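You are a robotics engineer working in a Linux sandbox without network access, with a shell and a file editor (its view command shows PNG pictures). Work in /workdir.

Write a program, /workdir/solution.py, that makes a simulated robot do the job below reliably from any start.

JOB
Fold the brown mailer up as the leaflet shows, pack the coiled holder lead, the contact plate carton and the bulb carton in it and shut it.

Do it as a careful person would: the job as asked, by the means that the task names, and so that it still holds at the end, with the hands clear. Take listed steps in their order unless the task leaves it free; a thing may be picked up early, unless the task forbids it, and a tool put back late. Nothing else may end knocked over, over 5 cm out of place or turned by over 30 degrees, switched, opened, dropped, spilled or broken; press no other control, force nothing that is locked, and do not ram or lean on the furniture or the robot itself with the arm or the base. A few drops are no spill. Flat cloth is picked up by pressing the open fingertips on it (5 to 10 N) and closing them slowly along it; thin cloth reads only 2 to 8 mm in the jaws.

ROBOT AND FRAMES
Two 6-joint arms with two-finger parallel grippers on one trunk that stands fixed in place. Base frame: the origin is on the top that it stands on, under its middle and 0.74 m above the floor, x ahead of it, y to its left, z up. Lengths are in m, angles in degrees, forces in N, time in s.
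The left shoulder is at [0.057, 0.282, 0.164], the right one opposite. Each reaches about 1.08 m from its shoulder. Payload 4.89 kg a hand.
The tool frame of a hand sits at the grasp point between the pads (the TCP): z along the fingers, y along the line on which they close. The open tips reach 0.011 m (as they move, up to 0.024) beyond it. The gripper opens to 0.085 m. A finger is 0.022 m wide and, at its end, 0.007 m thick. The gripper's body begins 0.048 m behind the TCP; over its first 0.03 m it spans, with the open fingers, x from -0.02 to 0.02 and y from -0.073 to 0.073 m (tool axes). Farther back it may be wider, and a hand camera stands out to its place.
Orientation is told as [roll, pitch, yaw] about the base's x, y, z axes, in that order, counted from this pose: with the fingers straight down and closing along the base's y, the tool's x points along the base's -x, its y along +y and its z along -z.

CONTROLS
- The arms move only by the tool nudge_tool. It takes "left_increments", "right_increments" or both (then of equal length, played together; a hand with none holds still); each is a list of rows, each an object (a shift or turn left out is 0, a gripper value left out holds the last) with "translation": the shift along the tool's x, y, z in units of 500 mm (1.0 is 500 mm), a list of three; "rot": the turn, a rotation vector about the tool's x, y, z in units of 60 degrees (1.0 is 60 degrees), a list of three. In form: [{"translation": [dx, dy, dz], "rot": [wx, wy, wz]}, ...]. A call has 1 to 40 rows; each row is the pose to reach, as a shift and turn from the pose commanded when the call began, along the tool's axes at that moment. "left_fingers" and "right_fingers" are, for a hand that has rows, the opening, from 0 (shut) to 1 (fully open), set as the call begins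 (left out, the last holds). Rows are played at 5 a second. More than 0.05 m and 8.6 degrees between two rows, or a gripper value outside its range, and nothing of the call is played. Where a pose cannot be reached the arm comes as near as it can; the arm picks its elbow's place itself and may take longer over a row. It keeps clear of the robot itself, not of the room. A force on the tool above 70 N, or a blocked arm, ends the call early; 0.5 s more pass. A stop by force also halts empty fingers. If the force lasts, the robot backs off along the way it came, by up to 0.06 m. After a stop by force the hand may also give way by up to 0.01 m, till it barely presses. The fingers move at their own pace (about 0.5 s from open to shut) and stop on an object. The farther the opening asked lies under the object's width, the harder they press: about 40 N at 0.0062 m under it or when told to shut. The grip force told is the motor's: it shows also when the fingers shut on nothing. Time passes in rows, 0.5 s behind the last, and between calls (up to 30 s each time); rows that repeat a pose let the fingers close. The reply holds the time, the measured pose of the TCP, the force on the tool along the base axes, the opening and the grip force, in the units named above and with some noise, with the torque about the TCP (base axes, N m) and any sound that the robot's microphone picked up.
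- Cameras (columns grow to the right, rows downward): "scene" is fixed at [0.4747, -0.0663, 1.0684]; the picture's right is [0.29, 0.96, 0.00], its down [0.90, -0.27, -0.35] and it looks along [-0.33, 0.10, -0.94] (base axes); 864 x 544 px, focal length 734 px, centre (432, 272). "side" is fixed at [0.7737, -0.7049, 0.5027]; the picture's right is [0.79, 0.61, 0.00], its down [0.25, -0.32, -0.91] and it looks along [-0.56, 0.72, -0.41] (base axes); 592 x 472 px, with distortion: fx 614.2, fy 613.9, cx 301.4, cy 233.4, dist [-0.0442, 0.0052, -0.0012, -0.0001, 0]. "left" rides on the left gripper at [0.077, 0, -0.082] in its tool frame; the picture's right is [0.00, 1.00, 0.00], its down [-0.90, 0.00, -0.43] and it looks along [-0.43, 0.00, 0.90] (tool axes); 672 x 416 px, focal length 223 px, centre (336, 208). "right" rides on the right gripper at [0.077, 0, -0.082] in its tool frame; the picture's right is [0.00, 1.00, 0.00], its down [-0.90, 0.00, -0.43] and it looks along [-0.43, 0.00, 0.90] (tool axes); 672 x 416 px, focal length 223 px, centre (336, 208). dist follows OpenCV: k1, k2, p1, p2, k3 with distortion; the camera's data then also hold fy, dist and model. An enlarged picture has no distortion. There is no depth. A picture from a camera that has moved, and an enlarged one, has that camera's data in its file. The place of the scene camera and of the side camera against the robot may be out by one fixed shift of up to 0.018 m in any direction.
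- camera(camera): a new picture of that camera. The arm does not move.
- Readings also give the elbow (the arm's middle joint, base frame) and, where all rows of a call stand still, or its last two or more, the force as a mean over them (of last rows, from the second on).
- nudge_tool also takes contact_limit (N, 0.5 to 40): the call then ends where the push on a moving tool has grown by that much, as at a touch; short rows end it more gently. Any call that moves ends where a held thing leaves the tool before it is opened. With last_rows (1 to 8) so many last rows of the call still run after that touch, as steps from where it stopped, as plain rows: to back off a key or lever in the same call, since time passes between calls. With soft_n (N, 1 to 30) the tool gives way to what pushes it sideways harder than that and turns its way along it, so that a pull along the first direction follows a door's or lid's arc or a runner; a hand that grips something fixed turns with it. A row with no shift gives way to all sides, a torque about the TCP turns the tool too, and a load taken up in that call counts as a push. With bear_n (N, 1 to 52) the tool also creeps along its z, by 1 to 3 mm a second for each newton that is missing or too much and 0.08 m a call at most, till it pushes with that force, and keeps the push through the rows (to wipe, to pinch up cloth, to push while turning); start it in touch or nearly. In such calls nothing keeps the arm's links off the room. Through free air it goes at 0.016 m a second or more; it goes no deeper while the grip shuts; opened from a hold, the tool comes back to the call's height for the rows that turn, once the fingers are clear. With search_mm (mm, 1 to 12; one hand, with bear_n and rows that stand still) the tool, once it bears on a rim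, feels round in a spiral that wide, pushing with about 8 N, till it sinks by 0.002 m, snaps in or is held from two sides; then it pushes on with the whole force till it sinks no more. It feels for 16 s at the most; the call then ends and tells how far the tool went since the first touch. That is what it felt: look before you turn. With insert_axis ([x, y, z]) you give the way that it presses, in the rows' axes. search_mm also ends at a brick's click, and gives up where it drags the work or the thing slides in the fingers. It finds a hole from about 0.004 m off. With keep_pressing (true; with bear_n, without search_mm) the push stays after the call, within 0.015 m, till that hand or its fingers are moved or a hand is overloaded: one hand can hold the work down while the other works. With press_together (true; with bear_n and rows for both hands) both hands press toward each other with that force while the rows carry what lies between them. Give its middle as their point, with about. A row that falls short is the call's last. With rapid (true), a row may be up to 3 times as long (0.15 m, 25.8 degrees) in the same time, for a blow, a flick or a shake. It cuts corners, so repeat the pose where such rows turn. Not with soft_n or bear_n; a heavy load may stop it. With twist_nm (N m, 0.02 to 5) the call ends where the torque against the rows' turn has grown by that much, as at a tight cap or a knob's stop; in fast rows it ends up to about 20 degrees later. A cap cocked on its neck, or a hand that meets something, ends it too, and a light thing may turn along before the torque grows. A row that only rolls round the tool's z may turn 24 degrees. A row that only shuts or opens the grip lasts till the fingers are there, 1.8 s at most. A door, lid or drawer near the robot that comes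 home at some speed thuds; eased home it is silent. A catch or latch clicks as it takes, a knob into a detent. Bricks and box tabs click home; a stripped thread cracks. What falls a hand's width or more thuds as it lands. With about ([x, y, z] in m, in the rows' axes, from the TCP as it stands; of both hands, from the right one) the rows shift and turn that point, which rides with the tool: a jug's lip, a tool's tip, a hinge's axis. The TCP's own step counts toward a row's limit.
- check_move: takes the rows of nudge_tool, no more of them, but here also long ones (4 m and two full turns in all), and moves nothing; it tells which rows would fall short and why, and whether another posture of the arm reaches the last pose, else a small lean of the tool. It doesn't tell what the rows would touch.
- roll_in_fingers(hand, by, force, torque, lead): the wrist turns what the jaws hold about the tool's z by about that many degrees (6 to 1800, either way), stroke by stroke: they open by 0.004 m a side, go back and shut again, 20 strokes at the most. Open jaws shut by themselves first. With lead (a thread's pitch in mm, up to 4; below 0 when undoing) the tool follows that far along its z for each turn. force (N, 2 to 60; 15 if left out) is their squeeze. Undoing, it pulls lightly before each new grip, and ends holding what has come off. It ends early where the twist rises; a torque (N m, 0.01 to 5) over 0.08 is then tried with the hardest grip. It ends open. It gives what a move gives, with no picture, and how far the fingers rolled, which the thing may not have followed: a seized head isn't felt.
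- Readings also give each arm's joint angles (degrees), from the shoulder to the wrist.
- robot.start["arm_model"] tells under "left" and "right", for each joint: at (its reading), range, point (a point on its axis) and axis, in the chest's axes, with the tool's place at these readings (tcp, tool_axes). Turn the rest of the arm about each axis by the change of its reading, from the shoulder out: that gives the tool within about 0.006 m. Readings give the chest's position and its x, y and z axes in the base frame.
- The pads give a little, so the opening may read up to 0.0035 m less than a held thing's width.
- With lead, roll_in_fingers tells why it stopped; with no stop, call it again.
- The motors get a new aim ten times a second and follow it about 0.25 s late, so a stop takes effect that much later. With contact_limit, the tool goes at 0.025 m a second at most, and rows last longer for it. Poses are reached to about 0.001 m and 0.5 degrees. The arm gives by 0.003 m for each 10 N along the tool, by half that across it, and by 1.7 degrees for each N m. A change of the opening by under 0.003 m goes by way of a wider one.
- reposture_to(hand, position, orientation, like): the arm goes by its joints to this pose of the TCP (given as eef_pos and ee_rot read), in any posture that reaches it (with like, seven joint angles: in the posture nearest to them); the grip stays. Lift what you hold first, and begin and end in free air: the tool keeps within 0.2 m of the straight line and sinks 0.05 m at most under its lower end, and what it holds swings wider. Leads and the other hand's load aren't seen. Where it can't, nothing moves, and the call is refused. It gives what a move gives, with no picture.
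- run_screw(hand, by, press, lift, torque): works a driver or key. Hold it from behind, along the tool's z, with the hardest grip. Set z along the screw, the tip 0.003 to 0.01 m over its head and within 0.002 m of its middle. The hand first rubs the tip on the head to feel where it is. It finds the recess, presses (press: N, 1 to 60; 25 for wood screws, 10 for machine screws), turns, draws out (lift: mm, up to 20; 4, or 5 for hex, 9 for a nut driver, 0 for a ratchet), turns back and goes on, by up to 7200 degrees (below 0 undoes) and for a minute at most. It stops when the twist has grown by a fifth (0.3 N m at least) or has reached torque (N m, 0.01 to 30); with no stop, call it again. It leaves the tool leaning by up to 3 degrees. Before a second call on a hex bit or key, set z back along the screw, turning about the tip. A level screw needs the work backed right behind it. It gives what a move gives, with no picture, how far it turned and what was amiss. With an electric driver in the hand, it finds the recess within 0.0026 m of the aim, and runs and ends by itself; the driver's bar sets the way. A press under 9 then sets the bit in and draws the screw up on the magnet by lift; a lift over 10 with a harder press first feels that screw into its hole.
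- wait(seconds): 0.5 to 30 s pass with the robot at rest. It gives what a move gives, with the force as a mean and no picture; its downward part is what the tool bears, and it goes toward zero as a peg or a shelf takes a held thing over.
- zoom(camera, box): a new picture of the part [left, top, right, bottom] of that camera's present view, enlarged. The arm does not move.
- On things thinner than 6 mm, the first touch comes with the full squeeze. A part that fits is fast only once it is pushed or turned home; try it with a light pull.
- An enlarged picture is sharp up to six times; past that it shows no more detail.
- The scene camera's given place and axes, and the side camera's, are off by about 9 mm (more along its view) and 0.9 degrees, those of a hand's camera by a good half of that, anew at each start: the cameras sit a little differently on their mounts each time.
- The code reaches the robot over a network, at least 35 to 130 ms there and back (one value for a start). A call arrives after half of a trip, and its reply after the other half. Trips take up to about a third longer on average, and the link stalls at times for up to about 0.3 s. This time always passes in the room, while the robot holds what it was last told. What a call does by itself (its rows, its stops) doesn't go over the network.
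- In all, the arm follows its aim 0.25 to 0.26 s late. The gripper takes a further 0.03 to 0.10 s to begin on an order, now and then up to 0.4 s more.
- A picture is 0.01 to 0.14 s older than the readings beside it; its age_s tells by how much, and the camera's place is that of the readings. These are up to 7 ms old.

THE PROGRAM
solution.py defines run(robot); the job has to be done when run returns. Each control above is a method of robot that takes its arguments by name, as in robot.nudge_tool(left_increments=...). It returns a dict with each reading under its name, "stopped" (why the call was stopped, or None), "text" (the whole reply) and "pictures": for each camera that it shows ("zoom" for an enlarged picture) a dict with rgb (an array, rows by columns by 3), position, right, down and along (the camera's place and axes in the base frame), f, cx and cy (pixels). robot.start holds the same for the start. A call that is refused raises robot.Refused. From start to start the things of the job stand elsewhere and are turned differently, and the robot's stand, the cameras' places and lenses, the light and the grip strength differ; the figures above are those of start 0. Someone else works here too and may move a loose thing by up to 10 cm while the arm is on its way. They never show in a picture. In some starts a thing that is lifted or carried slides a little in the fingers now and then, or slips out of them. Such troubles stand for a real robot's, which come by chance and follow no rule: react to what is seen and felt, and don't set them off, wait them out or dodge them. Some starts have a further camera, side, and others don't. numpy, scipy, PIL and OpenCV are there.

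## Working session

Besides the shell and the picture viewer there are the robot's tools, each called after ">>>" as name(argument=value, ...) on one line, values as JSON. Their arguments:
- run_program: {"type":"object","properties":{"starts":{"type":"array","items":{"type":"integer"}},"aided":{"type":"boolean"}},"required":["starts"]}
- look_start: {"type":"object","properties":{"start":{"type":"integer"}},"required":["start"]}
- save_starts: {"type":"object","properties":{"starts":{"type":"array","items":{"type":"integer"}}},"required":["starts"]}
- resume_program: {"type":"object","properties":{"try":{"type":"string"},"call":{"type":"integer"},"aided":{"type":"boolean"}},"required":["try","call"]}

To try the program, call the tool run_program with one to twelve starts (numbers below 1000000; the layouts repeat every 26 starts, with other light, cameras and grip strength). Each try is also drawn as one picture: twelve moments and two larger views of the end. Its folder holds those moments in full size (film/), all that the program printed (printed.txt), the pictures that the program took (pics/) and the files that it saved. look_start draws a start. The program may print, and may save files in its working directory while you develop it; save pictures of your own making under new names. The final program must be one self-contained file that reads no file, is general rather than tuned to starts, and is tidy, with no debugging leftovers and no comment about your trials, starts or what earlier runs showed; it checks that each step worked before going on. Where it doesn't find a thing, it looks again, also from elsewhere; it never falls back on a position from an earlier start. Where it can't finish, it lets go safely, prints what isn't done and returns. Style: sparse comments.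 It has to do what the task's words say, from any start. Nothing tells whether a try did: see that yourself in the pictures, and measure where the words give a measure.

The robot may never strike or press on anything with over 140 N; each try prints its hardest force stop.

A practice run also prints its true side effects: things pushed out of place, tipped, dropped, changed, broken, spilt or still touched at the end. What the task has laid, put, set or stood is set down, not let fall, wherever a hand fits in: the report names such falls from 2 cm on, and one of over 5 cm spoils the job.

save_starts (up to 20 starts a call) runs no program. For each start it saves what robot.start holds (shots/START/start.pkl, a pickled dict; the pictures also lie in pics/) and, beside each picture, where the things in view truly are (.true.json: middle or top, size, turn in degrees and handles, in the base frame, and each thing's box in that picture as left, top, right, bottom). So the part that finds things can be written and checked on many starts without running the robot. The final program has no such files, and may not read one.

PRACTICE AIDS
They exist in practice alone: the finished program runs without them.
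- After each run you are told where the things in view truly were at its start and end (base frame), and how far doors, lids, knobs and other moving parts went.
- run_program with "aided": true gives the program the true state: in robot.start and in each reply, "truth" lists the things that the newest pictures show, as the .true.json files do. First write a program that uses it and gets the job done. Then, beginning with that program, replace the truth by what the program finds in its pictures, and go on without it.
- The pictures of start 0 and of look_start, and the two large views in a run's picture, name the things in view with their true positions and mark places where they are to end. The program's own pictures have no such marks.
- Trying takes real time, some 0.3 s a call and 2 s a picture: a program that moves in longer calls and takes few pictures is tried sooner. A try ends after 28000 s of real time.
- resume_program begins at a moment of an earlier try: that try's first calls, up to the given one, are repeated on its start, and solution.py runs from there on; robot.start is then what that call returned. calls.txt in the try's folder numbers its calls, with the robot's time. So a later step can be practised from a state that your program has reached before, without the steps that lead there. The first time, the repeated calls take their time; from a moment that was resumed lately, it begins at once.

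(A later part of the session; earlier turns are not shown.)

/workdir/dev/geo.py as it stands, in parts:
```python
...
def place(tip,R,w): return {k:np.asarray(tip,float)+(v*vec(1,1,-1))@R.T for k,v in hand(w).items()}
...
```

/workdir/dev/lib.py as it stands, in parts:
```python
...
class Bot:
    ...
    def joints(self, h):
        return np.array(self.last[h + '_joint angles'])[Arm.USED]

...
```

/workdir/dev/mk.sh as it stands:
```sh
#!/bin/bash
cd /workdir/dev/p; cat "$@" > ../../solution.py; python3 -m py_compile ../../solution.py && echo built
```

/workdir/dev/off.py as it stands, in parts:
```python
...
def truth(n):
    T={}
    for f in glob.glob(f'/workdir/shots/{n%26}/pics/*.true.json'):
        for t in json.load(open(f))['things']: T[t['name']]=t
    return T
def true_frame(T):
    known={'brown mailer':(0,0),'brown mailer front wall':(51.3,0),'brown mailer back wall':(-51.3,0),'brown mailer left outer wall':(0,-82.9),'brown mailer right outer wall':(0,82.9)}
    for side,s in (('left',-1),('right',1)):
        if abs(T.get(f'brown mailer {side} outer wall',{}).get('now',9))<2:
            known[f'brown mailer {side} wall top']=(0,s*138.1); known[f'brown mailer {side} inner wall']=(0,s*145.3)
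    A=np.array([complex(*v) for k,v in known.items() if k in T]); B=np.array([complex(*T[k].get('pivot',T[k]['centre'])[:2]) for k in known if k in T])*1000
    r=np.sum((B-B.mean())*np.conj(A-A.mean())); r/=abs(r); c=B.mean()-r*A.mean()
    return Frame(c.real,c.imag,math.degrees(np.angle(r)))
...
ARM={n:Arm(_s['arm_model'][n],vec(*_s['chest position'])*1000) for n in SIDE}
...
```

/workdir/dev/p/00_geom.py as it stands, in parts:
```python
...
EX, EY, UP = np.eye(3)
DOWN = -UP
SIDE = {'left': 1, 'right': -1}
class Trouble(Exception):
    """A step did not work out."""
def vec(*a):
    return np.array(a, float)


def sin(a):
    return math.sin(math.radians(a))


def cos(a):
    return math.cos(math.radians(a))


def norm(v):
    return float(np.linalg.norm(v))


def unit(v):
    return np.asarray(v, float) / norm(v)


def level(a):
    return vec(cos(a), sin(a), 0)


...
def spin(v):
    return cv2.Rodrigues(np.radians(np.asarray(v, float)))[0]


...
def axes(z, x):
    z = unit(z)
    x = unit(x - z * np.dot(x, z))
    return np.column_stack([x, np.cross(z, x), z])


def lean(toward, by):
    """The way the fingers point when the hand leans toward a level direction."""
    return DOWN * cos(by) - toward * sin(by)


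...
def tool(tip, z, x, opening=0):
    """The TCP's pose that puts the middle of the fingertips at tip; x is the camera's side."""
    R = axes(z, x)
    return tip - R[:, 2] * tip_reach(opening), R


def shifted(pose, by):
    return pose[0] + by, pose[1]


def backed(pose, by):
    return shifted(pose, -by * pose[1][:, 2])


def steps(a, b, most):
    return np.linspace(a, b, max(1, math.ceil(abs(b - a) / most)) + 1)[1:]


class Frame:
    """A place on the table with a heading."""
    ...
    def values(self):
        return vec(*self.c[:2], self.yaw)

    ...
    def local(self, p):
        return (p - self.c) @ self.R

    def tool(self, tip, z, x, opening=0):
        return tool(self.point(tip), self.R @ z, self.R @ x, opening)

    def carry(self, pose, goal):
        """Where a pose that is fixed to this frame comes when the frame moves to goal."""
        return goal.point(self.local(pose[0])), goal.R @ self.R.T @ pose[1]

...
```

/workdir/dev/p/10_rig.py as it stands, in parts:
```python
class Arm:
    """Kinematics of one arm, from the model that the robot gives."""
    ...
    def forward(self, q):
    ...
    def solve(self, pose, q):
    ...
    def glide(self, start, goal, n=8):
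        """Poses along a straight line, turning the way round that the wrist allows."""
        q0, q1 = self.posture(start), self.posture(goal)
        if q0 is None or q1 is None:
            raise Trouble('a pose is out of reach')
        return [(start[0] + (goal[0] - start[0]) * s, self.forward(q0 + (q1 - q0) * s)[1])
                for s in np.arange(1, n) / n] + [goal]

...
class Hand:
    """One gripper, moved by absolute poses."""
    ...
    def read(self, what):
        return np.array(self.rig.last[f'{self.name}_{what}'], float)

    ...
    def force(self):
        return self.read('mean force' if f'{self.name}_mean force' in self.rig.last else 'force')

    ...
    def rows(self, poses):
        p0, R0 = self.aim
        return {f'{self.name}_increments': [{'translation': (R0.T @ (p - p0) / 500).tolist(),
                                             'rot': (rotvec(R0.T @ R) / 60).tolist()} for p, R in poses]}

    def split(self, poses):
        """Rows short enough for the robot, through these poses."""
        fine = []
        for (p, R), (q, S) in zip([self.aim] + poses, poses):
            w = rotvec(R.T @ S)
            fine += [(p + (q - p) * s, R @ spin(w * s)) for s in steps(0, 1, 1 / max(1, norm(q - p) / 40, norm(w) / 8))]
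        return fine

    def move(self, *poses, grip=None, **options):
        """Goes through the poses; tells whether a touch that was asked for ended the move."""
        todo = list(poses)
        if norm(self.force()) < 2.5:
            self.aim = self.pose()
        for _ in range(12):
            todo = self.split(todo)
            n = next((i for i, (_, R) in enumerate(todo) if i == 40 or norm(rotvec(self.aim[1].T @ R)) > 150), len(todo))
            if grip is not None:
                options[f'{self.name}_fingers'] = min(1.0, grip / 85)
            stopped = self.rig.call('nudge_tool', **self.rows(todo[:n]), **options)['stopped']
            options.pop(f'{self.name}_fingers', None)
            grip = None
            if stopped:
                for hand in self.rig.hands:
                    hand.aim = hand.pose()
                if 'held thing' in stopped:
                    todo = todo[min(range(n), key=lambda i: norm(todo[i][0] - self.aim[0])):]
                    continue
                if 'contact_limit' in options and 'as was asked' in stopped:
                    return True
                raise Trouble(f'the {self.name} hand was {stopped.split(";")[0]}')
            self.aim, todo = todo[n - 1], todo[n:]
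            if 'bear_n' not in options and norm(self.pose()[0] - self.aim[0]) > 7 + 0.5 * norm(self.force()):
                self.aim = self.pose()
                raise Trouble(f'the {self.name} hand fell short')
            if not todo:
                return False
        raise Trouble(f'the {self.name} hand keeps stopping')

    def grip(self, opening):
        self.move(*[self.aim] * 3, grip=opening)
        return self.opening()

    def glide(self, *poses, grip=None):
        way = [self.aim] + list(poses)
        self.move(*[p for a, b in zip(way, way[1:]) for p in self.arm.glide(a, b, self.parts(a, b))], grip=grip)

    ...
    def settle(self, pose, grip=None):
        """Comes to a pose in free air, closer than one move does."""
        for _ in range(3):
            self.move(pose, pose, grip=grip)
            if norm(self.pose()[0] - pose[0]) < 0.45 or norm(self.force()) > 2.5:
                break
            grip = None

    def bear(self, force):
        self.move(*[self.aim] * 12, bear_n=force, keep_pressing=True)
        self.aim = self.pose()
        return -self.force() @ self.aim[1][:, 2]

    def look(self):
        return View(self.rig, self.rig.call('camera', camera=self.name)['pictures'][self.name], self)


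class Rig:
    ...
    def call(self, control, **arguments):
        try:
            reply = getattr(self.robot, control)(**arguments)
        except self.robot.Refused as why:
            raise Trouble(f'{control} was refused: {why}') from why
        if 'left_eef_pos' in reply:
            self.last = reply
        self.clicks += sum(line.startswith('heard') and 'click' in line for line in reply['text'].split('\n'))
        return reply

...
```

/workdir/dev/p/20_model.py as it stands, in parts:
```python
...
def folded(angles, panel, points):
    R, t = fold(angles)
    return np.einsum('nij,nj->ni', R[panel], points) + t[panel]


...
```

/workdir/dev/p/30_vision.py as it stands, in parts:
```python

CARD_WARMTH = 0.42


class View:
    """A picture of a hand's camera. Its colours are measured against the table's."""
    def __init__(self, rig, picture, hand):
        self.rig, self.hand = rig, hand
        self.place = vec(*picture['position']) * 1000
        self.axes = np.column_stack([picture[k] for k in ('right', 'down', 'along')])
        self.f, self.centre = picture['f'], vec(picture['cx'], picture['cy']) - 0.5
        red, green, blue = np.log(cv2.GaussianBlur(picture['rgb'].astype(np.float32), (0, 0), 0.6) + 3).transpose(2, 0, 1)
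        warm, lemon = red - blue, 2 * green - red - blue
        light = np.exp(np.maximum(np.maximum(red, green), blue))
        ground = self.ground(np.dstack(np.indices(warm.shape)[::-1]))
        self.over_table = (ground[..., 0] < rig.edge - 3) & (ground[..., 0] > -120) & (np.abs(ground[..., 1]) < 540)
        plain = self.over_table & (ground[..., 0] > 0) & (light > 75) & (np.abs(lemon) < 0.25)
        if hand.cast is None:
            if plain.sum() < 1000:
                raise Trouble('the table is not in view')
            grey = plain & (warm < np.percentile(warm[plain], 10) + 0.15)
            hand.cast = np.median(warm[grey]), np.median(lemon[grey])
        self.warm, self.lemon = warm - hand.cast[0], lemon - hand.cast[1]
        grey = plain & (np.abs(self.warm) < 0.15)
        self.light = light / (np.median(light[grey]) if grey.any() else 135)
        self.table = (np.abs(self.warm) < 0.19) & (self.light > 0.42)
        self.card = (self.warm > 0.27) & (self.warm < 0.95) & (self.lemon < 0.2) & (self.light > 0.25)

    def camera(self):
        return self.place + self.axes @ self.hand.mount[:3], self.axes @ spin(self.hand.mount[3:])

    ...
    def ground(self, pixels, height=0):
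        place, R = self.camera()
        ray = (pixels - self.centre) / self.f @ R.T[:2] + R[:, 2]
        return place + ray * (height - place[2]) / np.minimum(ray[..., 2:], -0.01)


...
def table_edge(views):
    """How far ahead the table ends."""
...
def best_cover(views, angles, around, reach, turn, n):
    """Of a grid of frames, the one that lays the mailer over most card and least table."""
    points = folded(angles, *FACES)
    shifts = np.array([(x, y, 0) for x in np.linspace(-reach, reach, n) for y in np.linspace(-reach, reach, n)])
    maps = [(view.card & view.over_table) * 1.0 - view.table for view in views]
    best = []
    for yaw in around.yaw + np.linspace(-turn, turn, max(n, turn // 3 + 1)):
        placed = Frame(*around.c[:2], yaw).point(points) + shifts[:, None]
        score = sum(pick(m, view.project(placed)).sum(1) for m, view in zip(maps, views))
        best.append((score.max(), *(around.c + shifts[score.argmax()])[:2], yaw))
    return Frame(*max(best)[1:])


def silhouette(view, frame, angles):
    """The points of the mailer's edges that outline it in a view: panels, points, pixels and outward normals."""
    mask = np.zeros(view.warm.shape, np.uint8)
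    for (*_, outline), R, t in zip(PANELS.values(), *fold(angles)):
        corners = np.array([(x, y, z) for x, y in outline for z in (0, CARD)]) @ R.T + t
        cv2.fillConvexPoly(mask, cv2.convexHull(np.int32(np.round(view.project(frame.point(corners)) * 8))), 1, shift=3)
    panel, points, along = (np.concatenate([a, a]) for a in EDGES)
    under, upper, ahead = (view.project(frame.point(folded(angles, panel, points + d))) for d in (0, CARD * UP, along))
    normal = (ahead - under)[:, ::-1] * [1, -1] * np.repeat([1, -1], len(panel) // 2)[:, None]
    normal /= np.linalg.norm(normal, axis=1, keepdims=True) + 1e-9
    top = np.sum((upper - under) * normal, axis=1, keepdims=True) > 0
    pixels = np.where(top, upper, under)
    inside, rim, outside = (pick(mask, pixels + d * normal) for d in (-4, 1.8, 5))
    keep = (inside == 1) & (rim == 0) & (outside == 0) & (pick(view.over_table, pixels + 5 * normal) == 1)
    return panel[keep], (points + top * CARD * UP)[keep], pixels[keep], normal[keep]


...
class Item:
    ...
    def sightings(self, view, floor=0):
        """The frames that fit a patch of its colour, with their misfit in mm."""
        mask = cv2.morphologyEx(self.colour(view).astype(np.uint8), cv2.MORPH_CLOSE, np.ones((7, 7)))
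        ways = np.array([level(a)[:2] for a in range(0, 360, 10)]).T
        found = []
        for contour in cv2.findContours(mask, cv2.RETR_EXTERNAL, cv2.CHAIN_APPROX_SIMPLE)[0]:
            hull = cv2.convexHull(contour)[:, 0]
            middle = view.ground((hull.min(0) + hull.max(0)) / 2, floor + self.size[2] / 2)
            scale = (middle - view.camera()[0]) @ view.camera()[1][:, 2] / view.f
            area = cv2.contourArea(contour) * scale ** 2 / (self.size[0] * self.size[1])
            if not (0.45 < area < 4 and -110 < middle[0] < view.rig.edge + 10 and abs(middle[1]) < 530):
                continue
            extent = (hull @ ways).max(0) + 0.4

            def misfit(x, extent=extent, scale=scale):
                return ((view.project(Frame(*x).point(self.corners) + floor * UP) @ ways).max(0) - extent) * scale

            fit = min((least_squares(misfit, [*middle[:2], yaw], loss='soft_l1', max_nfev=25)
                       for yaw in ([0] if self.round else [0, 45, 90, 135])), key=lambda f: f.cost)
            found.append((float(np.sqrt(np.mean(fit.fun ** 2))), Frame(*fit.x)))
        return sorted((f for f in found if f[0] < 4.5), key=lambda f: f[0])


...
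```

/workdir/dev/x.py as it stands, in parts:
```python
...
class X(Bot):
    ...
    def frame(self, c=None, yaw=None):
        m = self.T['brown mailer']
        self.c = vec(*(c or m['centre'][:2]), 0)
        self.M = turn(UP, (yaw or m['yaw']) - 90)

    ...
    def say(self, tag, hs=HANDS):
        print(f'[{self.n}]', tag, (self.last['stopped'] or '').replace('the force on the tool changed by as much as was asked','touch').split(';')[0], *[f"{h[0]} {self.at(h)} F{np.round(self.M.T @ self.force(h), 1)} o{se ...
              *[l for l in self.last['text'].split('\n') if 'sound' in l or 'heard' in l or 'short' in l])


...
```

```bash
cd /workdir; cat > dev/p/35_scene.py <<'E'


def eye(at, toward, tilt=0):
    """The pose that puts a hand's camera at a place; untilted, it looks straight down."""
    R = axes(lean(level(toward), 25.5 + tilt), -level(toward))
    return vec(*at) - R @ vec(77, 0, -82), R


class Scene:
    """What is known of the mailer and the things to be packed, and the looking that keeps it true."""

    def __init__(self, robot):
        self.rig = Rig(robot)
        self.left, self.right = self.hands = self.rig.hands
        self.box, self.angles = None, {}
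        self.coil, self.plates, self.bulb = self.items = items()

    def hand(self, side):
        return self.left if side > 0 else self.right

    def pose(self, tip, z, x, opening=0):
        return self.box.tool(vec(*tip), z, x, opening)

    def rest(self, hand, height=130):
        hand.rise(height)
        hand.glide(eye((360, hand.side * 290, 260), 0, 22), grip=85)

    def survey(self):
        """Finds the table's edge, the flat mailer and the things, and with them how the cameras sit."""
        for hand in self.hands:
            self.rest(hand)
        views = []
        for hand in self.hands:
            views.append(hand.look())
            for y, toward, tilt in ((40, 0, 15), (30, 60, 8), (0, -75, 0)):
                hand.glide(eye((230 + 5 * tilt, hand.side * y, 290), hand.side * toward, tilt))
                views.append(hand.look())
            self.rest(hand)
        self.rig.edge = table_edge(views)
        box = best_cover(views[1::4], {}, Frame(220, 0, 0), 220, 180, 25)
        box, _, agree, _ = fit_mailer(views, best_cover(views, {}, box, 18, 6, 7), {}, hands=self.hands)
        if agree < 0.75:
            raise Trouble('the flat mailer is not made out')
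        self.box, self.rig.edge = box, table_edge(views)
        for item in self.items:
            item.spot(views)

    def fit(self, views):
        loose = [name for name, angle in self.angles.items() if angle]
        box = self.box
        for search in (False, True):
            if search:
                box = best_cover(views, self.angles, best_cover(views, self.angles, box, 140, 45, 21), 14, 5, 7)
            box, angles, agree, doubt = fit_mailer(views, box, self.angles, loose)
            if agree > 0.6 and np.all(doubt < [1.2, 1.2, 0.7]):
                self.box, self.angles = box, angles
                return True
        return False

    def track(self, hand):
        """Looks at the mailer again, if need be from elsewhere; tells whether it is where it was."""
        before, views = self.box, [hand.look()]
        if not self.fit(views):
            self.rest(hand)
            views = [hand.look()]
            hand.glide(eye((self.rig.edge + 40, hand.side * 170, 320), hand.side * 40, 10))
            views.append(hand.look())
            self.rest(hand)
            if not self.fit(views):
                raise Trouble('the mailer is not seen as it should be')
            return False
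        return norm(self.box.c - before.c) < 5 and abs(self.box.yaw - before.yaw) < 3

    def approach(self, hand, place, grip):
        """Brings a hand to a pose at the mailer, following the mailer if it has been moved."""
        for _ in range(4):
            hand.glide(place(), grip=grip)
            if self.track(hand):
                return
        raise Trouble('the mailer does not lie still')

    def expect(self, name, low, high):
        if not low < self.angles[name] < high:
            raise Trouble(f'the {name} crease stands at {self.angles[name]:.0f} degrees')
E
cat > dev/p/40_fold.py <<'E'


def on_wall(end, angle, r, y, inward=0):
    """A point r from the crease of the front (end 1) or back (end -1) wall, with the wall at this angle."""
    out = WALL_X + r * cos(angle) - inward * sin(angle)
    return vec(end * out, y, CARD / 2 + r * sin(angle) + inward * cos(angle))


class Folder(Scene):
    """The folding of the tray. Card springs back, so each crease is bent well past its place and held there."""

    def pinch(self, hand):
        if not 1.5 < hand.grip(0) < 6:
            raise Trouble('the card is not between the fingers')

    def slide(self, hand, *goals):
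        """Draws the mailer over the table by the wall that a hand holds."""
        start, held = self.box, hand.aim
        way = [f for a, b in zip((start,) + goals, goals) for f in a.toward(b)]
        hand.move(*[start.carry(held, f) for f in way])
        self.box = goals[-1]
        if hand.opening() < 1.5:
            raise Trouble('the mailer slipped out of the fingers')

    def station(self, yaw):
        """Where the mailer is worked on: turned so that the flaps of one side overhang the table's edge."""
        return Frame(self.rig.edge - 80, 30 if yaw > 90 else 0, yaw)

    def way_to_station(self):
        first = self.station(95)
        return Frame(*first.c[:2], self.box.yaw), first

    def prise_front(self, hand, y):
        """Lifts the flat front wall by the friction of a fingertip pressed against its edge."""
        def at(angle, overlap):
            return self.pose(on_wall(1, angle, 54.7 - overlap, y, -CARD / 2) + 6.5 * EX + 0.3 * UP, DOWN, EY)

        def push(angle):
            return hand.force() @ self.box.R @ vec(cos(angle), 0, sin(angle))

        overlap, wanted = -3.0, 16
        hand.move(shifted(at(0, overlap), 5 * UP))
        hand.settle(at(0, overlap))
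        while push(0) < 0.8 * wanted:
            overlap += 1.5 if push(0) < 1.5 else (wanted - push(0)) / 2.5
            if overlap > 13:
                raise Trouble('the edge of the front wall is not felt')
            hand.move(*[at(0, overlap)] * 3)
        stages = (0, 4, 10, 18, 28, 40, 57)
        for a, b in zip(stages, stages[1:]):
            hand.move(at((a + b) / 2, overlap), *[at(b, overlap)] * 3)
            overlap += np.clip((wanted - push(b)) / 3, -1, 1)
        hand.move(at(50, 0), at(38, -4), shifted(at(30, -14), 15 * UP))

    def take_front(self):
        """One hand pins the bottom while the other lifts the front wall and takes it between the fingers."""
        hand, pin, y = self.left, self.right, 35
        self.approach(pin, lambda: self.pose((-10, -10, 60), DOWN, -EX, 70), 70)
        pin.move(self.pose((-10, -10, 8), DOWN, -EX, 70))
        pin.press(self.pose((-10, -10, CARD), DOWN, -EX, 70), 42)
        hand.glide(self.pose((125, y, 70), DOWN, EY), grip=0)
        if not self.track(hand):
            raise Trouble('the mailer has moved')
        self.prise_front(hand, y)

        def scoop(angle, r, inward=0):
            return self.pose(on_wall(1, angle, r, y, inward), lean(EX, 35), EY, 28)

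        hand.move(backed(scoop(27, 55), 20), grip=28)
        hand.move(backed(scoop(27, 55), -10), scoop(42, 45, 6), scoop(55, 44, 12), scoop(55, 24, 12))
        hand.move(scoop(55, 24, 6), scoop(55, 24), grip=0)
        self.pinch(hand)
        self.rest(pin)
        return y

    def raise_front(self):
        hand, y = self.left, self.take_front()

        def roll(*angles):
            hand.move(*[self.pose(on_wall(1, a, 24, y), lean(EX, 90 - a), EY) for a in angles])

        roll(*steps(55, 90, 7))
        self.angles['front'] = 90
        self.slide(hand, *self.way_to_station())
        roll(*steps(90, 144, 7))
        self.rig.wait(30)
        roll(*steps(144, 88, 7))
        self.angles['front'] = 85
        hand.grip(30)
        self.rest(hand)
        self.track(self.right)
        self.expect('front', 70, 100)

    def raise_back(self):
        """Rolls the back wall up by its ear, which overhangs the table's edge."""
        hand = self.right

        def at(angle, lift=0):
            radial = vec(-cos(angle), 0, sin(angle))
            return self.pose(on_wall(-1, angle, 32, -98) + lift * UP, EY * cos(30) - radial * sin(30), radial)

        self.approach(hand, lambda: shifted(backed(at(0), 60), 100 * UP), 30)
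        hand.move(backed(at(0), 60))
        hand.move(at(0), at(0))
        self.pinch(hand)
        hand.move(*[at(a, min(2, a / 10)) for a in steps(0, 147, 7)])
        self.rig.wait(30)
        hand.move(*[at(a, 1) for a in steps(147, 88, 8)], at(88))
        self.angles['back'] = 84
        hand.grip(25)
        hand.move(backed(at(88), 60))
        self.rest(hand)
        self.track(hand)
        self.expect('back', 70, 100)

    def hold(self, hand, yaw):
        """A hand takes the front wall near its own end and turns the mailer; it keeps hold."""
        def at(z):
            return self.pose((52, hand.side * 45, z), DOWN, hand.side * EY)

        self.approach(hand, lambda: at(110), 44)
        hand.move(at(27))
        hand.move(at(24), at(24), grip=0)
        self.pinch(hand)
        self.angles['front'] = 90
        self.slide(hand, self.station(yaw))
        self.track(self.hand(-hand.side))

    def let_go(self, hand):
        hand.grip(30)
        self.rest(hand)

    def against(self, point, normal, z, x):
        """The pose whose foremost fingertip corner lies on a face."""
        a, b, c = axes(z, x).T @ normal
        return self.pose(point + max(11 * abs(a) + 6.5 * abs(b), 8 * abs(a) + 13 * abs(b) + 6 * c) * normal, z, x)

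    def fold_ear(self, end, side):
        hand, z = self.hand(side), -unit(vec(-0.21 * end, 0.84 * side, 1))
        off = self.box.R @ vec(0, side * 50, 20)

        def at(angle):
            along, normal = vec(-end * sin(angle), side * cos(angle), 0), vec(end * cos(angle), side * sin(angle), 0)
            return self.against(vec(end * 53, side * 80, 18) + 34 * along + 1.5 * normal, normal, z, EX)

        hand.glide(shifted(at(-25), 1.5 * off), grip=0)
        hand.move(at(-25))
        hand.move(*[at(a) for a in range(-10, 171, 15)])
        self.rig.wait(10)
        hand.move(*[at(a) for a in range(155, 60, -15)], shifted(at(65), off))
        self.angles['front ear' if end > 0 else 'back ear', side] = 100

    def straighten_back(self, side):
        z = -unit(vec(-0.27, 0.84 * side, 1))
        self.hand(side).move(*[self.against(vec(x, side * y, 36), -EX, z, EX)
                               for x, y in ((-90, 150), (-90, 62), (-52, 62), (-75, 62), (-75, 150))])

    def fold_ears(self, side):
        self.fold_ear(-1, side)
        if side < 0:
            self.straighten_back(side)
        self.fold_ear(1, side)

    def close_side(self, side):
        """Raises a side flap between the open fingers; the outer finger rolls it over, the inner one tucks it down."""
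        hand, wide = self.hand(side), 42

        def at(out, up, tilt, offset, opening=wide):
            tip = vec(6, side * (out + offset * cos(tilt)), up - offset * sin(tilt))
            return self.pose(tip, lean(side * EY, tilt), EX, opening)

        def raised(a):
            return at(WALL_Y + 92 * cos(a) + 1.5 * sin(a), 1.5 + 92 * sin(a) - 1.5 * cos(a),
                      np.interp(a, [50, 90], [90, 60]), -wide / 2 * -1 + 6.5)

        def rolled(a):
            return at(79.3 + 32 * cos(a) + 1.5 * sin(a), 58 + 32 * sin(a) - 1.5 * cos(a),
                      np.interp(a, [90, 120, 150, 180], [60, 45, 30, 20]), wide / 2 + np.interp(a, [140, 180], [6.5, 3]))

        clear = shifted(raised(-14), self.box.R @ (side * 60 * EY))
        hand.glide(shifted(clear, 120 * UP), grip=wide)
        hand.move(clear, raised(-14))
        hand.move(*[raised(a) for a in range(0, 91, 10)], *[rolled(a) for a in range(100, 181, 10)])
        hand.move(*[at(86.5, up, tilt, -wide / 2) for up, tilt in ((35, 10), (25, 5), (16, 3))])
        for opening in (30, 22, 14):
            hand.move(*[at(85.5, 16, 0, -opening / 2, opening)] * 3, grip=opening)
        clicks = self.rig.clicks
        for opening in (9.3, 8.3, 7):
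            hand.move(*[at(79.6, 16, 0, 0, 0)] * 4, grip=opening)
            hand.move(*[at(79.6, up, 0, 0, 0) for up in (14, 12, 10, 8, 6, 5, 5)])
            if self.rig.clicks > clicks:
                break
            hand.grip(13)
        hand.grip(20)
        hand.move(at(79.6, 80, 0, 0, 0))
        if self.rig.clicks == clicks:
            raise Trouble('the tab of a side wall did not click into its slot')
        self.angles.update({('outer', side): 90, ('top', side): 81, ('inner', side): 99})

    def on_lid(self, r):
        """The point of the lid's middle line that lies r from the bottom's crease."""
        return folded(self.angles, [list(PANELS).index('lid')], vec(-WALL_X - r, 0, CARD / 2)[None])[0]

    def fold_wing(self, side):
        """Rolls a wing of the upright lid over as the side flap was, and squeezes it flat."""
        hand, wide, middle = self.hand(side), 36, self.on_lid(99)

        def at(out, ahead, tilt, offset, opening=wide):
            tip = middle + vec(ahead - offset * cos(tilt), side * (out - offset * sin(tilt)), 0)
            return self.pose(tip, vec(sin(tilt), -side * cos(tilt), 0), UP, opening)

        def rolled(a):
            r, give = np.interp(a, [45, 90], [37, 27]), np.interp(a, [-20, 0, 30, 60, 80], [0, 8, 12, 6, 0])
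            return at(72.3 + r * cos(a) + 1.5 * sin(a), give + r * sin(a) - 1.5 * cos(a),
                      np.interp(a, [0, 30, 60, 90], [40, 30, 20, 12]), wide / 2 + np.interp(a, [50, 90], [6.5, 3]))

        off = self.box.R @ (side * 60 * EY)
        hand.move(shifted(hand.aim, 1.3 * off + 20 * UP))
        hand.glide(shifted(rolled(-25), off), grip=wide)
        hand.move(rolled(-25))
        hand.move(*[rolled(a) for a in range(0, 91, 10)])
        hand.move(*[at(out, -4, tilt, -wide / 2) for out, tilt in ((55, 6), (40, 2), (22, 0))])
        for opening in (28, 20, 12.5):
            hand.move(*[at(22, -2, 0, -opening / 2, opening)] * 3, grip=opening)
        hand.move(*[at(22, -4, 0, -14, 28)] * 2, grip=28)
        hand.move(at(60, -4, 0, -14, 28), at(140, -4, 0, -14, 28))
        self.angles['wing', side] = 92
        self.rest(hand)
E
sed -i 's|-wide / 2 \* -1 + 6.5|wide / 2 + 6.5|' dev/p/40_fold.py
python3 - <<'E'
import re
p='/workdir/dev/p/10_rig.py'; s=open(p).read()
a=s.index('    def bear(self, force):'); b=s.index('    def look(self):')
s=s[:a]+'''    def rise(self, height):
        if self.tip()[2] < height - 5:
            self.move(shifted(self.pose(), (height - self.tip()[2]) * UP))

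    def press(self, touching, force):
        """From a pose that just touches, presses down with about this force and keeps it up."""
        depth = 2
        while depth < force / 2 + 6:
            self.move(*[shifted(touching, depth * DOWN)] * 3)
            if self.force()[2] > 0.85 * force:
                return
            depth += np.clip((force - self.force()[2]) / 4, 0.5, 4)
        raise Trouble(f'the {self.name} hand finds nothing to press on')

'''+s[b:]
open(p,'w').write(s)
p='/workdir/dev/p/30_vision.py'; s=open(p).read()
s=s.replace("CARD_WARMTH = 0.42\n\n\n","")
s=s.replace("""        ground = self.ground(np.dstack(np.indices(warm.shape)[::-1]))
        self.over_table = (ground[..., 0] < rig.edge - 3) & (ground[..., 0] > -120) & (np.abs(ground[..., 1]) < 540)
        plain = self.over_table & (ground[..., 0] > 0) & (light > 75) & (np.abs(lemon) < 0.25)
""","""        x, y, _ = self.ground(np.dstack(np.indices(warm.shape)[::-1])).transpose(2, 0, 1)
        self.ahead = np.where((x > -120) & (np.abs(y) < 540), x, np.inf)
        plain = self.over_table() & (x > 0) & (light > 75) & (np.abs(lemon) < 0.25)
""")
s=s.replace("""    def camera(self):
""","""    def over_table(self):
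        return self.ahead < self.rig.edge - 3

    def camera(self):
""")
s=s.replace("view.over_table)","view.over_table())").replace("view.over_table,","view.over_table(),")
s=s.replace("""        mask = cv2.morphologyEx(self.colour(view).astype(np.uint8), cv2.MORPH_CLOSE, np.ones((7, 7)))
""","""        gap = 1 + 2 * max(3, round(4 * view.f / (view.place[2] - floor - self.size[2])))
        mask = cv2.morphologyEx(self.colour(view).astype(np.uint8), cv2.MORPH_CLOSE, np.ones((gap, gap)))
""")
s=s.replace("""        return sorted((f for f in found if f[0] < 4.5), key=lambda f: f[0])
""","""        return [f for f in found if f[0] < 6]

    def spot(self, views):
        \"\"\"Takes the best sighting of the place that most views agree on; tells whether there was one.\"\"\"
        found = [f for view in views for f in self.sightings(view)]
        if found:
            self.frame = min(found, key=lambda f: f[0] - 5 * sum(norm(f[1].c - g[1].c) < 12 for g in found))[1]
        return bool(found)
""")
open(p,'w').write(s)
E
cat > dev/p/t_log.py <<'E'


# ---- dev only
import pickle, traceback, time
np.set_printoptions(suppress=True, precision=1, linewidth=170)
SHORT = {'front wall': 'F', 'back wall': 'B', 'left front ear': 'lfe', 'right front ear': 'rfe', 'left back ear': 'lbe', 'right back ear': 'rbe',
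         'left outer wall': 'lo', 'right outer wall': 'ro', 'left wall top': 'lt', 'right wall top': 'rt', 'left inner wall': 'li', 'right inner wall': 'ri',
         'left lid wing': 'lw', 'right lid wing': 'rw'}
DEV = dict(n=0, job=None, shots=[], truth={}, moves=[])
_call, _fit, _look, _fm = Rig.call, Scene.fit, Hand.look, fit_mailer


def _short(name):
    return name if isinstance(name, str) else name[0].replace('front ear', 'fe').replace('back ear', 'be') + '+-'[name[1] < 0]


def call(self, control, **kw):
    r = _call(self, control, **kw)
    if control != 'check_move':
        DEV['n'] += 1
    if 'truth' in r:
        DEV['truth'] = {t['name']: t for t in r['truth']}
    if r.get('stopped'): print(f"   [{DEV['n']}] STOP", r['stopped'][:90])
    for l in r['text'].split('\n'):
        if l.startswith('heard'): print(f"   [{DEV['n']}]", l[:80])
    job = DEV['job']
    if job and job.box and control in ('nudge_tool', 'wait'):
        fr = [f.name for f in traceback.extract_stack()[:-1] if f.name not in ('move', 'glide', 'grip', 'wait', 'run', '<module>', 'settle')]
        DEV['moves'].append(f"{DEV['n']} {'/'.join(fr[-2:])} " + ' '.join(
            f"{h.name[0]} {job.box.local(h.tip())} F{h.force() @ job.box.R} o{h.opening():.1f}" for h in self.hands if f'{h.name}_increments' in kw or norm(h.force()) > 3))
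    return r


def look(self):
    pic = self.rig.call('camera', camera=self.name)['pictures'][self.name]
    job = DEV['job']
    DEV['shots'].append(dict(n=DEV['n'], hand=self.name, pic=pic, mount=self.mount.copy(), cast=self.cast, edge=self.rig.edge, truth=DEV['truth'],
                             box=job.box.values() if job.box else None, angles=dict(job.angles)))
    return View(self.rig, pic, self)


def fit_mailer(views, frame, angles, loose=(), hands=()):
    out = _fm(views, frame, angles, loose, hands)
    print(f"   [{DEV['n']}] fit {views[-1].hand.name[0]}{len(views)}", out[0].values(), 'd', out[0].values() - frame.values(), f'agree {out[2]:.2f}', out[3].round(1),
          *[f'{_short(k)}={v:.0f}' for k, v in out[1].items()])
    T = DEV['truth']
    if T:
        m = T.get('brown mailer', {})
        print('        true', m.get('centre'), m.get('yaw', 90) - 90, *[f"{SHORT.get(k[13:], k[13:])}={t['now']:.0f}" for k, t in T.items() if 'now' in t and abs(t['now']) > 1.5])
    return out


Rig.call, Hand.look = call, look


def state(job):
    return dict(box=job.box.values().tolist(), angles={k: float(v) for k, v in job.angles.items()}, edge=job.rig.edge,
                mount=[h.mount.tolist() for h in job.hands], cast=[[float(c) for c in h.cast] for h in job.hands],
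                items=[i.frame.values().tolist() if i.frame else None for i in job.items])


def restore(job, s):
    job.box, job.angles, job.rig.edge = Frame(*s['box']), s['angles'], s['edge']
    for h, m, c in zip(job.hands, s['mount'], s['cast']): h.mount, h.cast = np.array(m), c
    for i, f in zip(job.items, s['items']): i.frame = Frame(*f) if f else None


def dev_run(robot, cls, plan, resume=None):
    if resume:
        robot.start['arm_model'] = resume['model']; DEV['n'] = resume['n']
    job = DEV['job'] = cls(robot)
    states = {}
    if resume: restore(job, resume)
    try:
        for k, (name, step) in enumerate(plan(job)):
            if resume and k < resume['k']: continue
            if job.box: states[k] = dict(state(job), n=DEV['n'], k=k, model=robot.start['arm_model'])
            print(f"== {k} {name} at call {DEV['n']}")
            step()
    except Exception:
        print(traceback.format_exc()[-700:])
        for c in ('scene', 'side'):
            try: robot.camera(camera=c)
            except Exception: pass
    pickle.dump(dict(states=states, shots=DEV['shots']), open('dev.pkl', 'wb'))
    open('moves.txt', 'w').write('\n'.join(DEV['moves']))
E
cat > dev/p/t_fold.py <<'E'


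def plan(j):
    yield 'survey', j.survey
    yield 'front', j.raise_front
    yield 'back', j.raise_back
    for s in (-1, 1):
        yield 'hold', lambda: j.hold(j.hand(-s), -62 * s)
        yield 'ears', lambda: j.fold_ears(s)
        yield 'side', lambda: j.close_side(s)
        yield 'wing', lambda: j.fold_wing(s)
        yield 'track', lambda: j.track(j.hand(s))
        if s > 0: yield 'slide', lambda: j.slide(j.right, j.station(0))
        yield 'let go', lambda: j.let_go(j.hand(-s))
    yield 'track', lambda: j.track(j.left)


def run(robot):
    dev_run(robot, Folder, plan, globals().get('RESUME'))
E
cat > dev/fake.py <<'E'
"""kinematic dry run: checks reach, joint limits, wrist distance, left elbow"""
exec(open('/workdir/dev/off.py').read())
import traceback
class Fake:
    Refused=type('Refused',(Exception,),{})
    def __init__(self,n):
        self.start=pickle.load(open(f'/workdir/shots/{n}/start.pkl','rb')); self.state=dict(self.start); self.state['text']=''; self.state['stopped']=None
        self.q={h:np.array(self.start[h+'_joint angles'])[Arm.USED] for h in SIDE}
        self.P={h:ARM[h].forward(self.q[h])[:2] for h in SIDE}; self.notes={}
        for h in SIDE: self.put(h); self.state[h+'_force']=[0,0,0]
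        self.start=dict(self.state)
    def put(self,h):
        p,R=self.P[h]; self.state[h+'_eef_pos']=p/1000; self.state[h+'_ee_rot']=Rotation.from_matrix(R@np.diag([-1.,1,-1])).as_euler('xyz',degrees=True)
        self.state[h+'_joint angles']=np.insert(self.q[h],2,0)
    def note(self,key,val,worse=max):
        fr=[f.name for f in traceback.extract_stack() if f.name not in('move','glide','grip','call','nudge_tool','note','<lambda>','<module>','settle','rise')][-2:]
        k=(key,'/'.join(fr)); self.notes[k]=round(worse(self.notes.get(k,val),val))
    def nudge_tool(self,**kw):
        for h in SIDE:
            if h+'_fingers' in kw: self.state[h+'_opening']=max(.003,kw[h+'_fingers']*.085)
            p0,R0=self.P[h]
            for row in kw.get(h+'_increments',[]):
                P=self.P[h]=p0+R0@vec(*row['translation'])*500,R0@spin(vec(*row['rot'])*60)
                A=ARM[h]; q=A.solve(P,self.q[h])
                if q is None: self.note(h+' unreachable',1); continue
                if np.abs(q-self.q[h]).max()>25: self.note(h+' jump',np.abs(q-self.q[h]).max())
                self.q[h]=q; pts=A.forward(q)[2]
                for i in np.flatnonzero((q<A.low+3)|(q>A.high-3)): self.note(h+f' limit j{i+1}',abs(q[i]))
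                w=norm((P[0]-242*P[1][:,2]-A.base)[:2])
                if w<285: self.note(h+' wrist',w,min)
                if abs(q[4])<12: self.note(h+' j5',abs(q[4]),min)
                if q[2]<25: self.note(h+' j3',q[2],min)
                if h=='left' and max(pts[2][1],pts[3][1])>485: self.note('elbow',max(pts[2][1],pts[3][1]))
            self.put(h)
        self.state['text']='heard: click'
        return dict(self.state)
    def wait(self,**kw): return dict(self.state)
    def check_move(self,**kw): return dict(text='all reached')
def stub(cls,n,edge):
    class J(cls):
        def track(self,hand): return True
        def survey(self):
            T=truth(n); m=T['brown mailer']; self.box=Frame(m['centre'][0]*1000,m['centre'][1]*1000,m['yaw']-90); self.rig.edge=edge
            for i in self.items: i.frame=Frame(*vec(*T[i.name]['centre'][:2])*1000,T[i.name]['yaw']) if i.name in T else None
            for h in self.hands:
                self.rest(h)
                for y, toward, tilt in ((40, 0, 15), (30, 60, 8), (0, -75, 0)): h.glide(eye((230 + 5 * tilt, h.side * y, 290), h.side * toward, tilt))
                self.rest(h)
        def prise_front(self,hand,y): hand.move(self.pose((113,y,0),DOWN,EY),self.pose((88,y,45),DOWN,EY))
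    return J
Hand.press=lambda self,pose,force: self.move(pose)
if __name__=='__main__':
    exec(open('/workdir/dev/p/t_fold.py').read())
    for n,edge in ((3,285),(5,365),(16,300),(7,285),(10,320)):
        F=Fake(n); j=stub(Folder,n,edge)(F)
        try:
            for name,step in plan(j): step()
        except Trouble as t: print('TROUBLE',name,t)
        print(n,edge,F.notes)
E
python3 dev/fake.py
```

```text
3 285 {('left wrist', 'survey/rest'): 282, ('elbow', 'survey/rest'): 506, ('elbow', 'raise_front/rest'): 514, ('elbow', 'hold/approach'): 502, ('right wrist', 'fold_wing'): 281, ('elbow', 'let_go/rest'): 487, ('elbow', 'fold_wing'): 520, ('left wrist', 'fold_wing'): 281}
5 365 {('elbow', 'fold_wing'): 523}
16 300 {('elbow', 'raise_front/rest'): 506, ('elbow', 'hold/approach'): 495, ('elbow', 'fold_wing'): 521}
7 285 {('elbow', 'survey/rest'): 493, ('elbow', 'raise_front/rest'): 514, ('elbow', 'hold/approach'): 502, ('right wrist', 'fold_wing'): 281, ('elbow', 'let_go/rest'): 487, ('elbow', 'fold_wing'): 520, ('left wrist', 'fold_wing'): 281}
10 320 {('elbow', 'raise_front/rest'): 496, ('elbow', 'hold/approach'): 485, ('elbow', 'fold_wing'): 522}/workdir/dev/p/10_rig.py:184: UserWarning: Gimbal lock detected. Setting third angle to zero since it is not possible to uniquely determine all angles.
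  reply = getattr(self.robot, control)(**arguments)
```

```bash
cd /workdir; sed -i "s/if h=='left' and max(pts\[2\]\[1\],pts\[3\]\[1\])>485: self.note('elbow',max(pts\[2\]\[1\],pts\[3\]\[1\]))/if h=='left' and pts[2][1]>480: self.note('elbow',pts[2][1])\n                if h=='left' and pts[3][1]>480: self.note('wrist1',pts[3][1])\n                if os.environ.get('V') and h=='left' and pts[2:,1].max()>490: print(P[0].round(),P[1][:,2],P[1][:,0],pts[2].round(),pts[3].round(),q.round())/; s/^import traceback/import traceback,warnings; warnings.simplefilter('ignore')/" dev/fake.py; python3 dev/fake.py; V=1 python3 dev/fake.py | head -40 | cut -c1-170 | awk 'NR%2==0'
```

```text
3 285 {('left wrist', 'survey/rest'): 282, ('wrist1', 'survey/rest'): 506, ('elbow', 'raise_front/rest'): 514, ('elbow', 'hold/approach'): 502, ('elbow', 'hold'): 485, ('right wrist', 'fold_wing'): 281, ('elbow', 'let_go/rest'): 487, ('wrist1', 'fold_wing'): 520, ('left wrist', 'fold_wing'): 281}
5 365 {('wrist1', 'fold_wing'): 523}
16 300 {('elbow', 'raise_front/rest'): 506, ('elbow', 'hold/approach'): 495, ('elbow', 'let_go/rest'): 480, ('wrist1', 'fold_wing'): 521}
7 285 {('wrist1', 'survey/rest'): 493, ('elbow', 'raise_front/rest'): 514, ('elbow', 'hold/approach'): 502, ('elbow', 'hold'): 485, ('right wrist', 'fold_wing'): 281, ('elbow', 'let_go/rest'): 487, ('wrist1', 'fold_wing'): 520, ('left wrist', 'fold_wing'): 281}
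10 320 {('elbow', 'raise_front/rest'): 496, ('elbow', 'hold/approach'): 485, ('wrist1', 'fold_wing'): 522}
[324. 421. 277.] [-0.18 -0.1  -0.98] [-0.98  0.01  0.18] [-119.  305.  532.] [217. 506. 534.] [-31. -30. 120.  78.  90. -31.]
[333. 378. 234.] [-0.38 -0.14 -0.92] [-0.93  0.03  0.38] [-67. 366. 566.] [294. 499. 496.] [-20. -19. 119.  77.  90. -20.]
[166.  80. 153.] [ 0.   -0.03 -1.  ] [-1.   -0.09 -0.  ] [-28. 514. 569.] [197. 246. 392.] [ 50. -18. 134. 119.  89.  55.]
[180. 104. 136.] [-0.07  0.07 -0.99] [-0.99 -0.08  0.07] [-20. 493. 575.] [219. 246. 387.] [ 46. -15. 133. 113.  90.  50.]
[304. 168. 102.] [-0.5  -0.86 -0.1 ] [ 0.06 -0.15  0.99] [192. 447. 567.] [377. 496. 226.] [-15.  18. 132.  69.  45.  13.]
[300. 177. 100.] [-0.37 -0.93  0.  ] [0. 0. 1.] [204. 467. 561.] [345. 520. 200.] [-21.  21. 136.  67.  43.   0.]
[247. 149. 100.] [-0.37 -0.93  0.  ] [0. 0. 1.] [177. 453. 571.] [296. 493. 200.] [-19.  17. 145.  71.  41.   0.]
[384. 168. 102.] [-0.49 -0.87 -0.1 ] [ 0.05 -0.14  0.99] [243. 452. 546.] [462. 499. 224.] [-12.  26. 119.  64.  42.  13.]
[380. 177. 100.] [-0.37 -0.93 -0.  ] [ 0. -0.  1.] [250. 469. 541.] [434. 523. 200.] [-16.  27. 123.  61.  38.   0.]
[327. 149. 100.] [-0.37 -0.93  0.  ] [ 0. -0.  1.] [224. 455. 555.] [386. 496. 200.] [-14.  23. 132.  65.  36.   0.]
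[181.  80. 153.] [ 0.   -0.03 -1.  ] [-1.   -0.09 -0.  ] [-27. 506. 571.] [207. 247. 392.] [ 48. -17. 134. 119.  89.  53.]
[171.  78. 134.] [ 0.  0. -1.] [-1.   -0.09 -0.  ] [-11. 495. 576.] [204. 236. 376.] [ 50. -14. 135. 121.  90.  55.]
[317. 172. 101.] [-0.43 -0.9  -0.05] [ 0.03 -0.07  1.  ] [205. 457. 562.] [377. 509. 213.] [-17.  21. 132.  67.  43.   7.]
[288. 163. 100.] [-0.37 -0.93  0.  ] [0. 0. 1.] [199. 460. 564.] [338. 507. 200.] [-19.  20. 138.  68.  41.   0.]
16 300 {('elbow', 'raise_front/rest'): 506, ('elbow', 'hold/approach'): 495, ('elbow', 'let_go/rest'): 480, ('wrist1', 'fold_wing'): 521}
[366. 388. 212.] [-0.19 -0.07 -0.98] [-0.98  0.01  0.19] [-80. 362. 561.] [278. 491. 469.] [-20. -21. 124.  92.  90. -20.]
[166.  80. 153.] [ 0.   -0.03 -1.  ] [-1.   -0.09 -0.  ] [-28. 514. 569.] [197. 246. 392.] [ 50. -18. 134. 119.  89.  55.]
[180. 104. 136.] [-0.07  0.07 -0.99] [-0.99 -0.08  0.07] [-20. 493. 575.] [219. 246. 387.] [ 46. -15. 133. 113.  90.  50.]
[304. 168. 102.] [-0.5  -0.86 -0.1 ] [ 0.06 -0.15  0.99] [191. 447. 567.] [377. 496. 226.] [-15.  18. 132.  69.  45.  13.]
[300. 177. 100.] [-0.37 -0.93  0.  ] [ 0. -0.  1.] [204. 467. 561.] [345. 520. 200.] [-21.  21. 136.  67.  43.   0.]
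```

```bash
cd /workdir; python3 - <<'E'
p='/workdir/dev/p/40_fold.py'; s=open(p).read()
s=s.replace("30 if yaw > 90 else 0, yaw)","float(np.interp(yaw, [-62, 0, 62, 95], [-15, 0, 10, 0])), yaw)")
s=s.replace("lambda: at(110), 44)","lambda: at(85), 44)")
s=s.replace("hand.move(at(60, -4, 0, -14, 28), at(140, -4, 0, -14, 28))","hand.move(at(60, -4, 0, -14, 28), at(95, -4, 0, -14, 28))")
open(p,'w').write(s)
p='/workdir/dev/p/35_scene.py'; s=open(p).read()
s=s.replace("def rest(self, hand, height=130)","def rest(self, hand, height=85)")
open(p,'w').write(s)
E
python3 dev/fake.py; dev/mk.sh 00_geom.py 10_rig.py 20_model.py 30_vision.py 35_scene.py 40_fold.py t_log.py t_fold.py
```

```text
3 285 {('left wrist', 'survey/rest'): 282, ('wrist1', 'survey/rest'): 506, ('right wrist', 'fold_wing'): 283, ('wrist1', 'fold_wing'): 507, ('left wrist', 'fold_wing'): 284}
5 365 {('wrist1', 'fold_wing'): 509}
16 300 {('wrist1', 'fold_wing'): 508}
7 285 {('wrist1', 'survey/rest'): 493, ('right wrist', 'fold_wing'): 283, ('wrist1', 'fold_wing'): 507, ('left wrist', 'fold_wing'): 284}
10 320 {('wrist1', 'fold_wing'): 508}
built
```

>>> run_program(starts=[18], aided=true)

```text
start 18: the program ran to its end; ended at 176 s after 88 calls; force stops 0; side effects: none; picture: runs/044_start18/film.png
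truly, at the start (base frame, m): brown mailer middle [0.15, 0.033, 0.002], turned 121.0 degrees; coiled holder lead middle [0.054, -0.284, 0.009], turned -71.0 degrees; brown mailer inside top [0.147, 0.031, 0.003], turned 121.0 degrees; contact plate carton middle [0.028, 0.292, 0.01], turned -122.0 degrees; bulb carton middle [0.224, 0.384, 0.014], turned -107.0 degrees; brown mailer left front ear middle [0.269, -0.016, 0.002], turned to -0.0 degrees (shut 90.0, open 0.0); brown mailer front wall middle [0.218, 0.073, 0.002], turned to 0.0 degrees (shut 90.0, open 0.0); brown mailer left outer wall middle [0.206, -0.063, 0.002], turned to -0.0 degrees (shut 90.0, open 0.0); brown mailer left wall top middle [0.222, -0.089, 0.002], turned to -0.0 degrees (shut 90.0, open 0.0); brown mailer left inner wall middle [0.237, -0.115, 0.002], turned to -0.0 degrees (shut 90.0, open 0.0); brown mailer right front ear middle [0.165, 0.16, 0.002], turned to -0.0 degrees (shut 90.0, open 0.0); brown mailer left back ear middle [0.135, -0.095, 0.002], turned to 0.0 degrees (shut 90.0, open 0.0); brown mailer right outer wall middle [0.094, 0.128, 0.002], turned to -0.0 degrees (shut 90.0, open 0.0)
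truly, at the end (base frame, m): brown mailer middle [0.217, -0.001, 0.002], turned -175.0 degrees; coiled holder lead middle [0.054, -0.284, 0.009], turned -71.0 degrees; brown mailer inside top [0.218, -0.005, 0.003], turned -175.0 degrees; contact plate carton middle [0.028, 0.292, 0.01], turned -122.0 degrees; brown mailer tuck flap middle [0.237, -0.23, 0.002], turned to -0.0 degrees (shut 90.0, open 0.0); brown mailer left lid wing middle [0.322, -0.15, 0.002], turned to 0.0 degrees (shut 90.0, open 0.0); brown mailer lid middle [0.23, -0.157, 0.002], turned to 0.0 degrees (shut 90.0, open 0.0); brown mailer left front ear middle [0.315, 0.061, 0.028], turned to -1.1 degrees (shut 90.0, open 0.0); brown mailer left back ear middle [0.326, -0.07, 0.002], turned to 0.1 degrees (shut 90.0, open 0.0); brown mailer back wall middle [0.224, -0.08, 0.002], turned to -0.0 degrees (shut 90.0, open 0.0); brown mailer right lid wing middle [0.139, -0.165, 0.002], turned to 0.3 degrees (shut 90.0, open 0.0); brown mailer front wall middle [0.213, 0.052, 0.029], turned to 85.8 degrees (shut 90.0, open 0.0); brown mailer left inner wall middle [0.389, 0.013, 0.001], turned to -0.0 degrees (shut 90.0, open 0.0); brown mailer left wall top middle [0.359, 0.011, 0.001], turned to -0.0 degrees (shut 90.0, open 0.0); brown mailer left outer wall middle [0.328, 0.008, 0.001], turned to -0.3 degrees (shut 90.0, open 0.0); brown mailer right back ear middle [0.122, -0.087, 0.002], turned to 0.4 degrees (shut 90.0, open 0.0)
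truly, parts that move: brown mailer left front ear turns from 90 (shut) to 0 (open) degrees: -0 at the start, -14.8 to -0 on the way, -1.1 at the end; brown mailer front wall turns from 90 (shut) to 0 (open) degrees: 0 at the start, 0 to 143.6 on the way, 85.8 at the end; brown mailer left outer wall turns from 90 (shut) to 0 (open) degrees: -0 at the start, -2.1 to 0.2 on the way, -0.3 at the end; brown mailer left wall top turns from 90 (shut) to 0 (open) degrees: -0 at the start, -0 to -0 on the way, -0 at the end; brown mailer left inner wall turns from 90 (shut) to 0 (open) degrees: -0 at the start, -0 to -0 on the way, -0 at the end; brown mailer right front ear turns from 90 (shut) to 0 (open) degrees: -0 at the start, -14.8 to -0 on the way, -1.1 at the end; brown mailer left back ear turns from 90 (shut) to 0 (open) degrees: 0 at the start, 0 to 0.1 on the way, 0.1 at the end; brown mailer right outer wall turns from 90 (shut) to 0 (open) degrees: -0 at the start, -0 to 0.4 on the way, 0.1 at the end
true [0.15, 0.033, 0.002] 31.0
   [28] fit l1 [149.4  32.7  30.8] d [0.1 1.2 0.2] agree 0.73 [0.2 0.3 0.2]
        true [0.15, 0.033, 0.002] 31.0
   [47] STOP stopped in row 3 (right hand): the held thing left the tool; the commanded pose is now the
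   [58] fit r1 [216.2  -1.   95.1] d [-3.3 -1.   0.1] agree 0.88 [0.5 0.3 0.1] front=87
        true [0.217, -0.001, 0.002] -265.0 F=86
== 2 back at call 58
   [60] fit r1 [221.4  -4.   94.8] d [ 5.2 -3.  -0.3] agree 0.76 [1.6 1.6 0.7] front=85
        true [0.217, -0.001, 0.002] -265.0 F=86
   [60] fit r1 [283.8  21.   63.7] d [ 48.4 -45.  -11.4] agree 0.17 [7.7 9.1 2.6] front=87
        true [0.217, -0.001, 0.002] -265.0 F=86
   [65] fit r2 [216.   -1.1  95.1] d [-0.2 -0.   0. ] agree 0.87 [0.4 0.2 0.1] front=87
        true [0.217, -0.001, 0.002] -265.0 F=86
   [67] fit r1 [221.7  -4.3  94.7] d [ 5.7 -3.3 -0.4] agree 0.80 [1.5 1.5 0.6] front=86
        true [0.217, -0.001, 0.002] -265.0 F=86
   [67] fit r1 [105.7 105.4 103.2] d [-111.3   25.7   23.7] agree 0.10 [ 9.5 19.9  5.1] front=87
        true [0.217, -0.001, 0.002] -265.0 F=86
   [72] fit r2 [216.1  -0.8  95.1] d [ 0.1  0.3 -0. ] agree 0.86 [0.4 0.2 0.1] front=87
        true [0.217, -0.001, 0.002] -265.0 F=86
   [74] fit r1 [220.9  -3.8  94.7] d [ 4.8 -3.  -0.3] agree 0.76 [1.8 1.8 0.8] front=85
        true [0.217, -0.001, 0.002] -265.0 F=86
   [74] fit r1 [119.2  90.7  95.8] d [-92.3  10.6  14.6] agree 0.09 [ 8.  15.   4.5] front=87
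        true [0.217, -0.001, 0.002] -265.0 F=86
   [79] fit r2 [216.2  -0.9  95.1] d [ 0.1 -0.1  0.1] agree 0.88 [0.4 0.2 0.1] front=87
        true [0.217, -0.001, 0.002] -265.0 F=86
   [81] fit r1 [221.5  -4.1  94.7] d [ 5.3 -3.2 -0.5] agree 0.81 [1.5 1.6 0.7] front=86
        true [0.217, -0.001, 0.002] -265.0 F=86
   [81] fit r1 [258.6  51.5  73.1] d [ 37.1 -19.   -4.8] agree 0.14 [3.7 4.8 1.2] front=87
        true [0.217, -0.001, 0.002] -265.0 F=86
   [86] fit r2 [215.8  -0.9  95.1] d [-0.4  0.   0. ] agree 0.87 [0.4 0.2 0.1] front=87
        true [0.217, -0.001, 0.002] -265.0 F=86
Traceback (most recent call last):
  File "solution.py", line 949, in dev_run
    step()
    ~~~~^^
  File "solution.py", line 744, in raise_back
    self.approach(hand, lambda: shifted(backed(at(0), 60), 100 * UP), 30)
    ~~~~~~~~~~~~~^^^^^^^^^^^^^^^^^^^^^^^^^^^^^^^^^^^^^^^^^^^^^^^^^^^^^^^^
  File "solution.py", line 638, in approach
    raise Trouble('the mailer does not lie still')
<run_path>.Trouble: the mailer does not lie still
```

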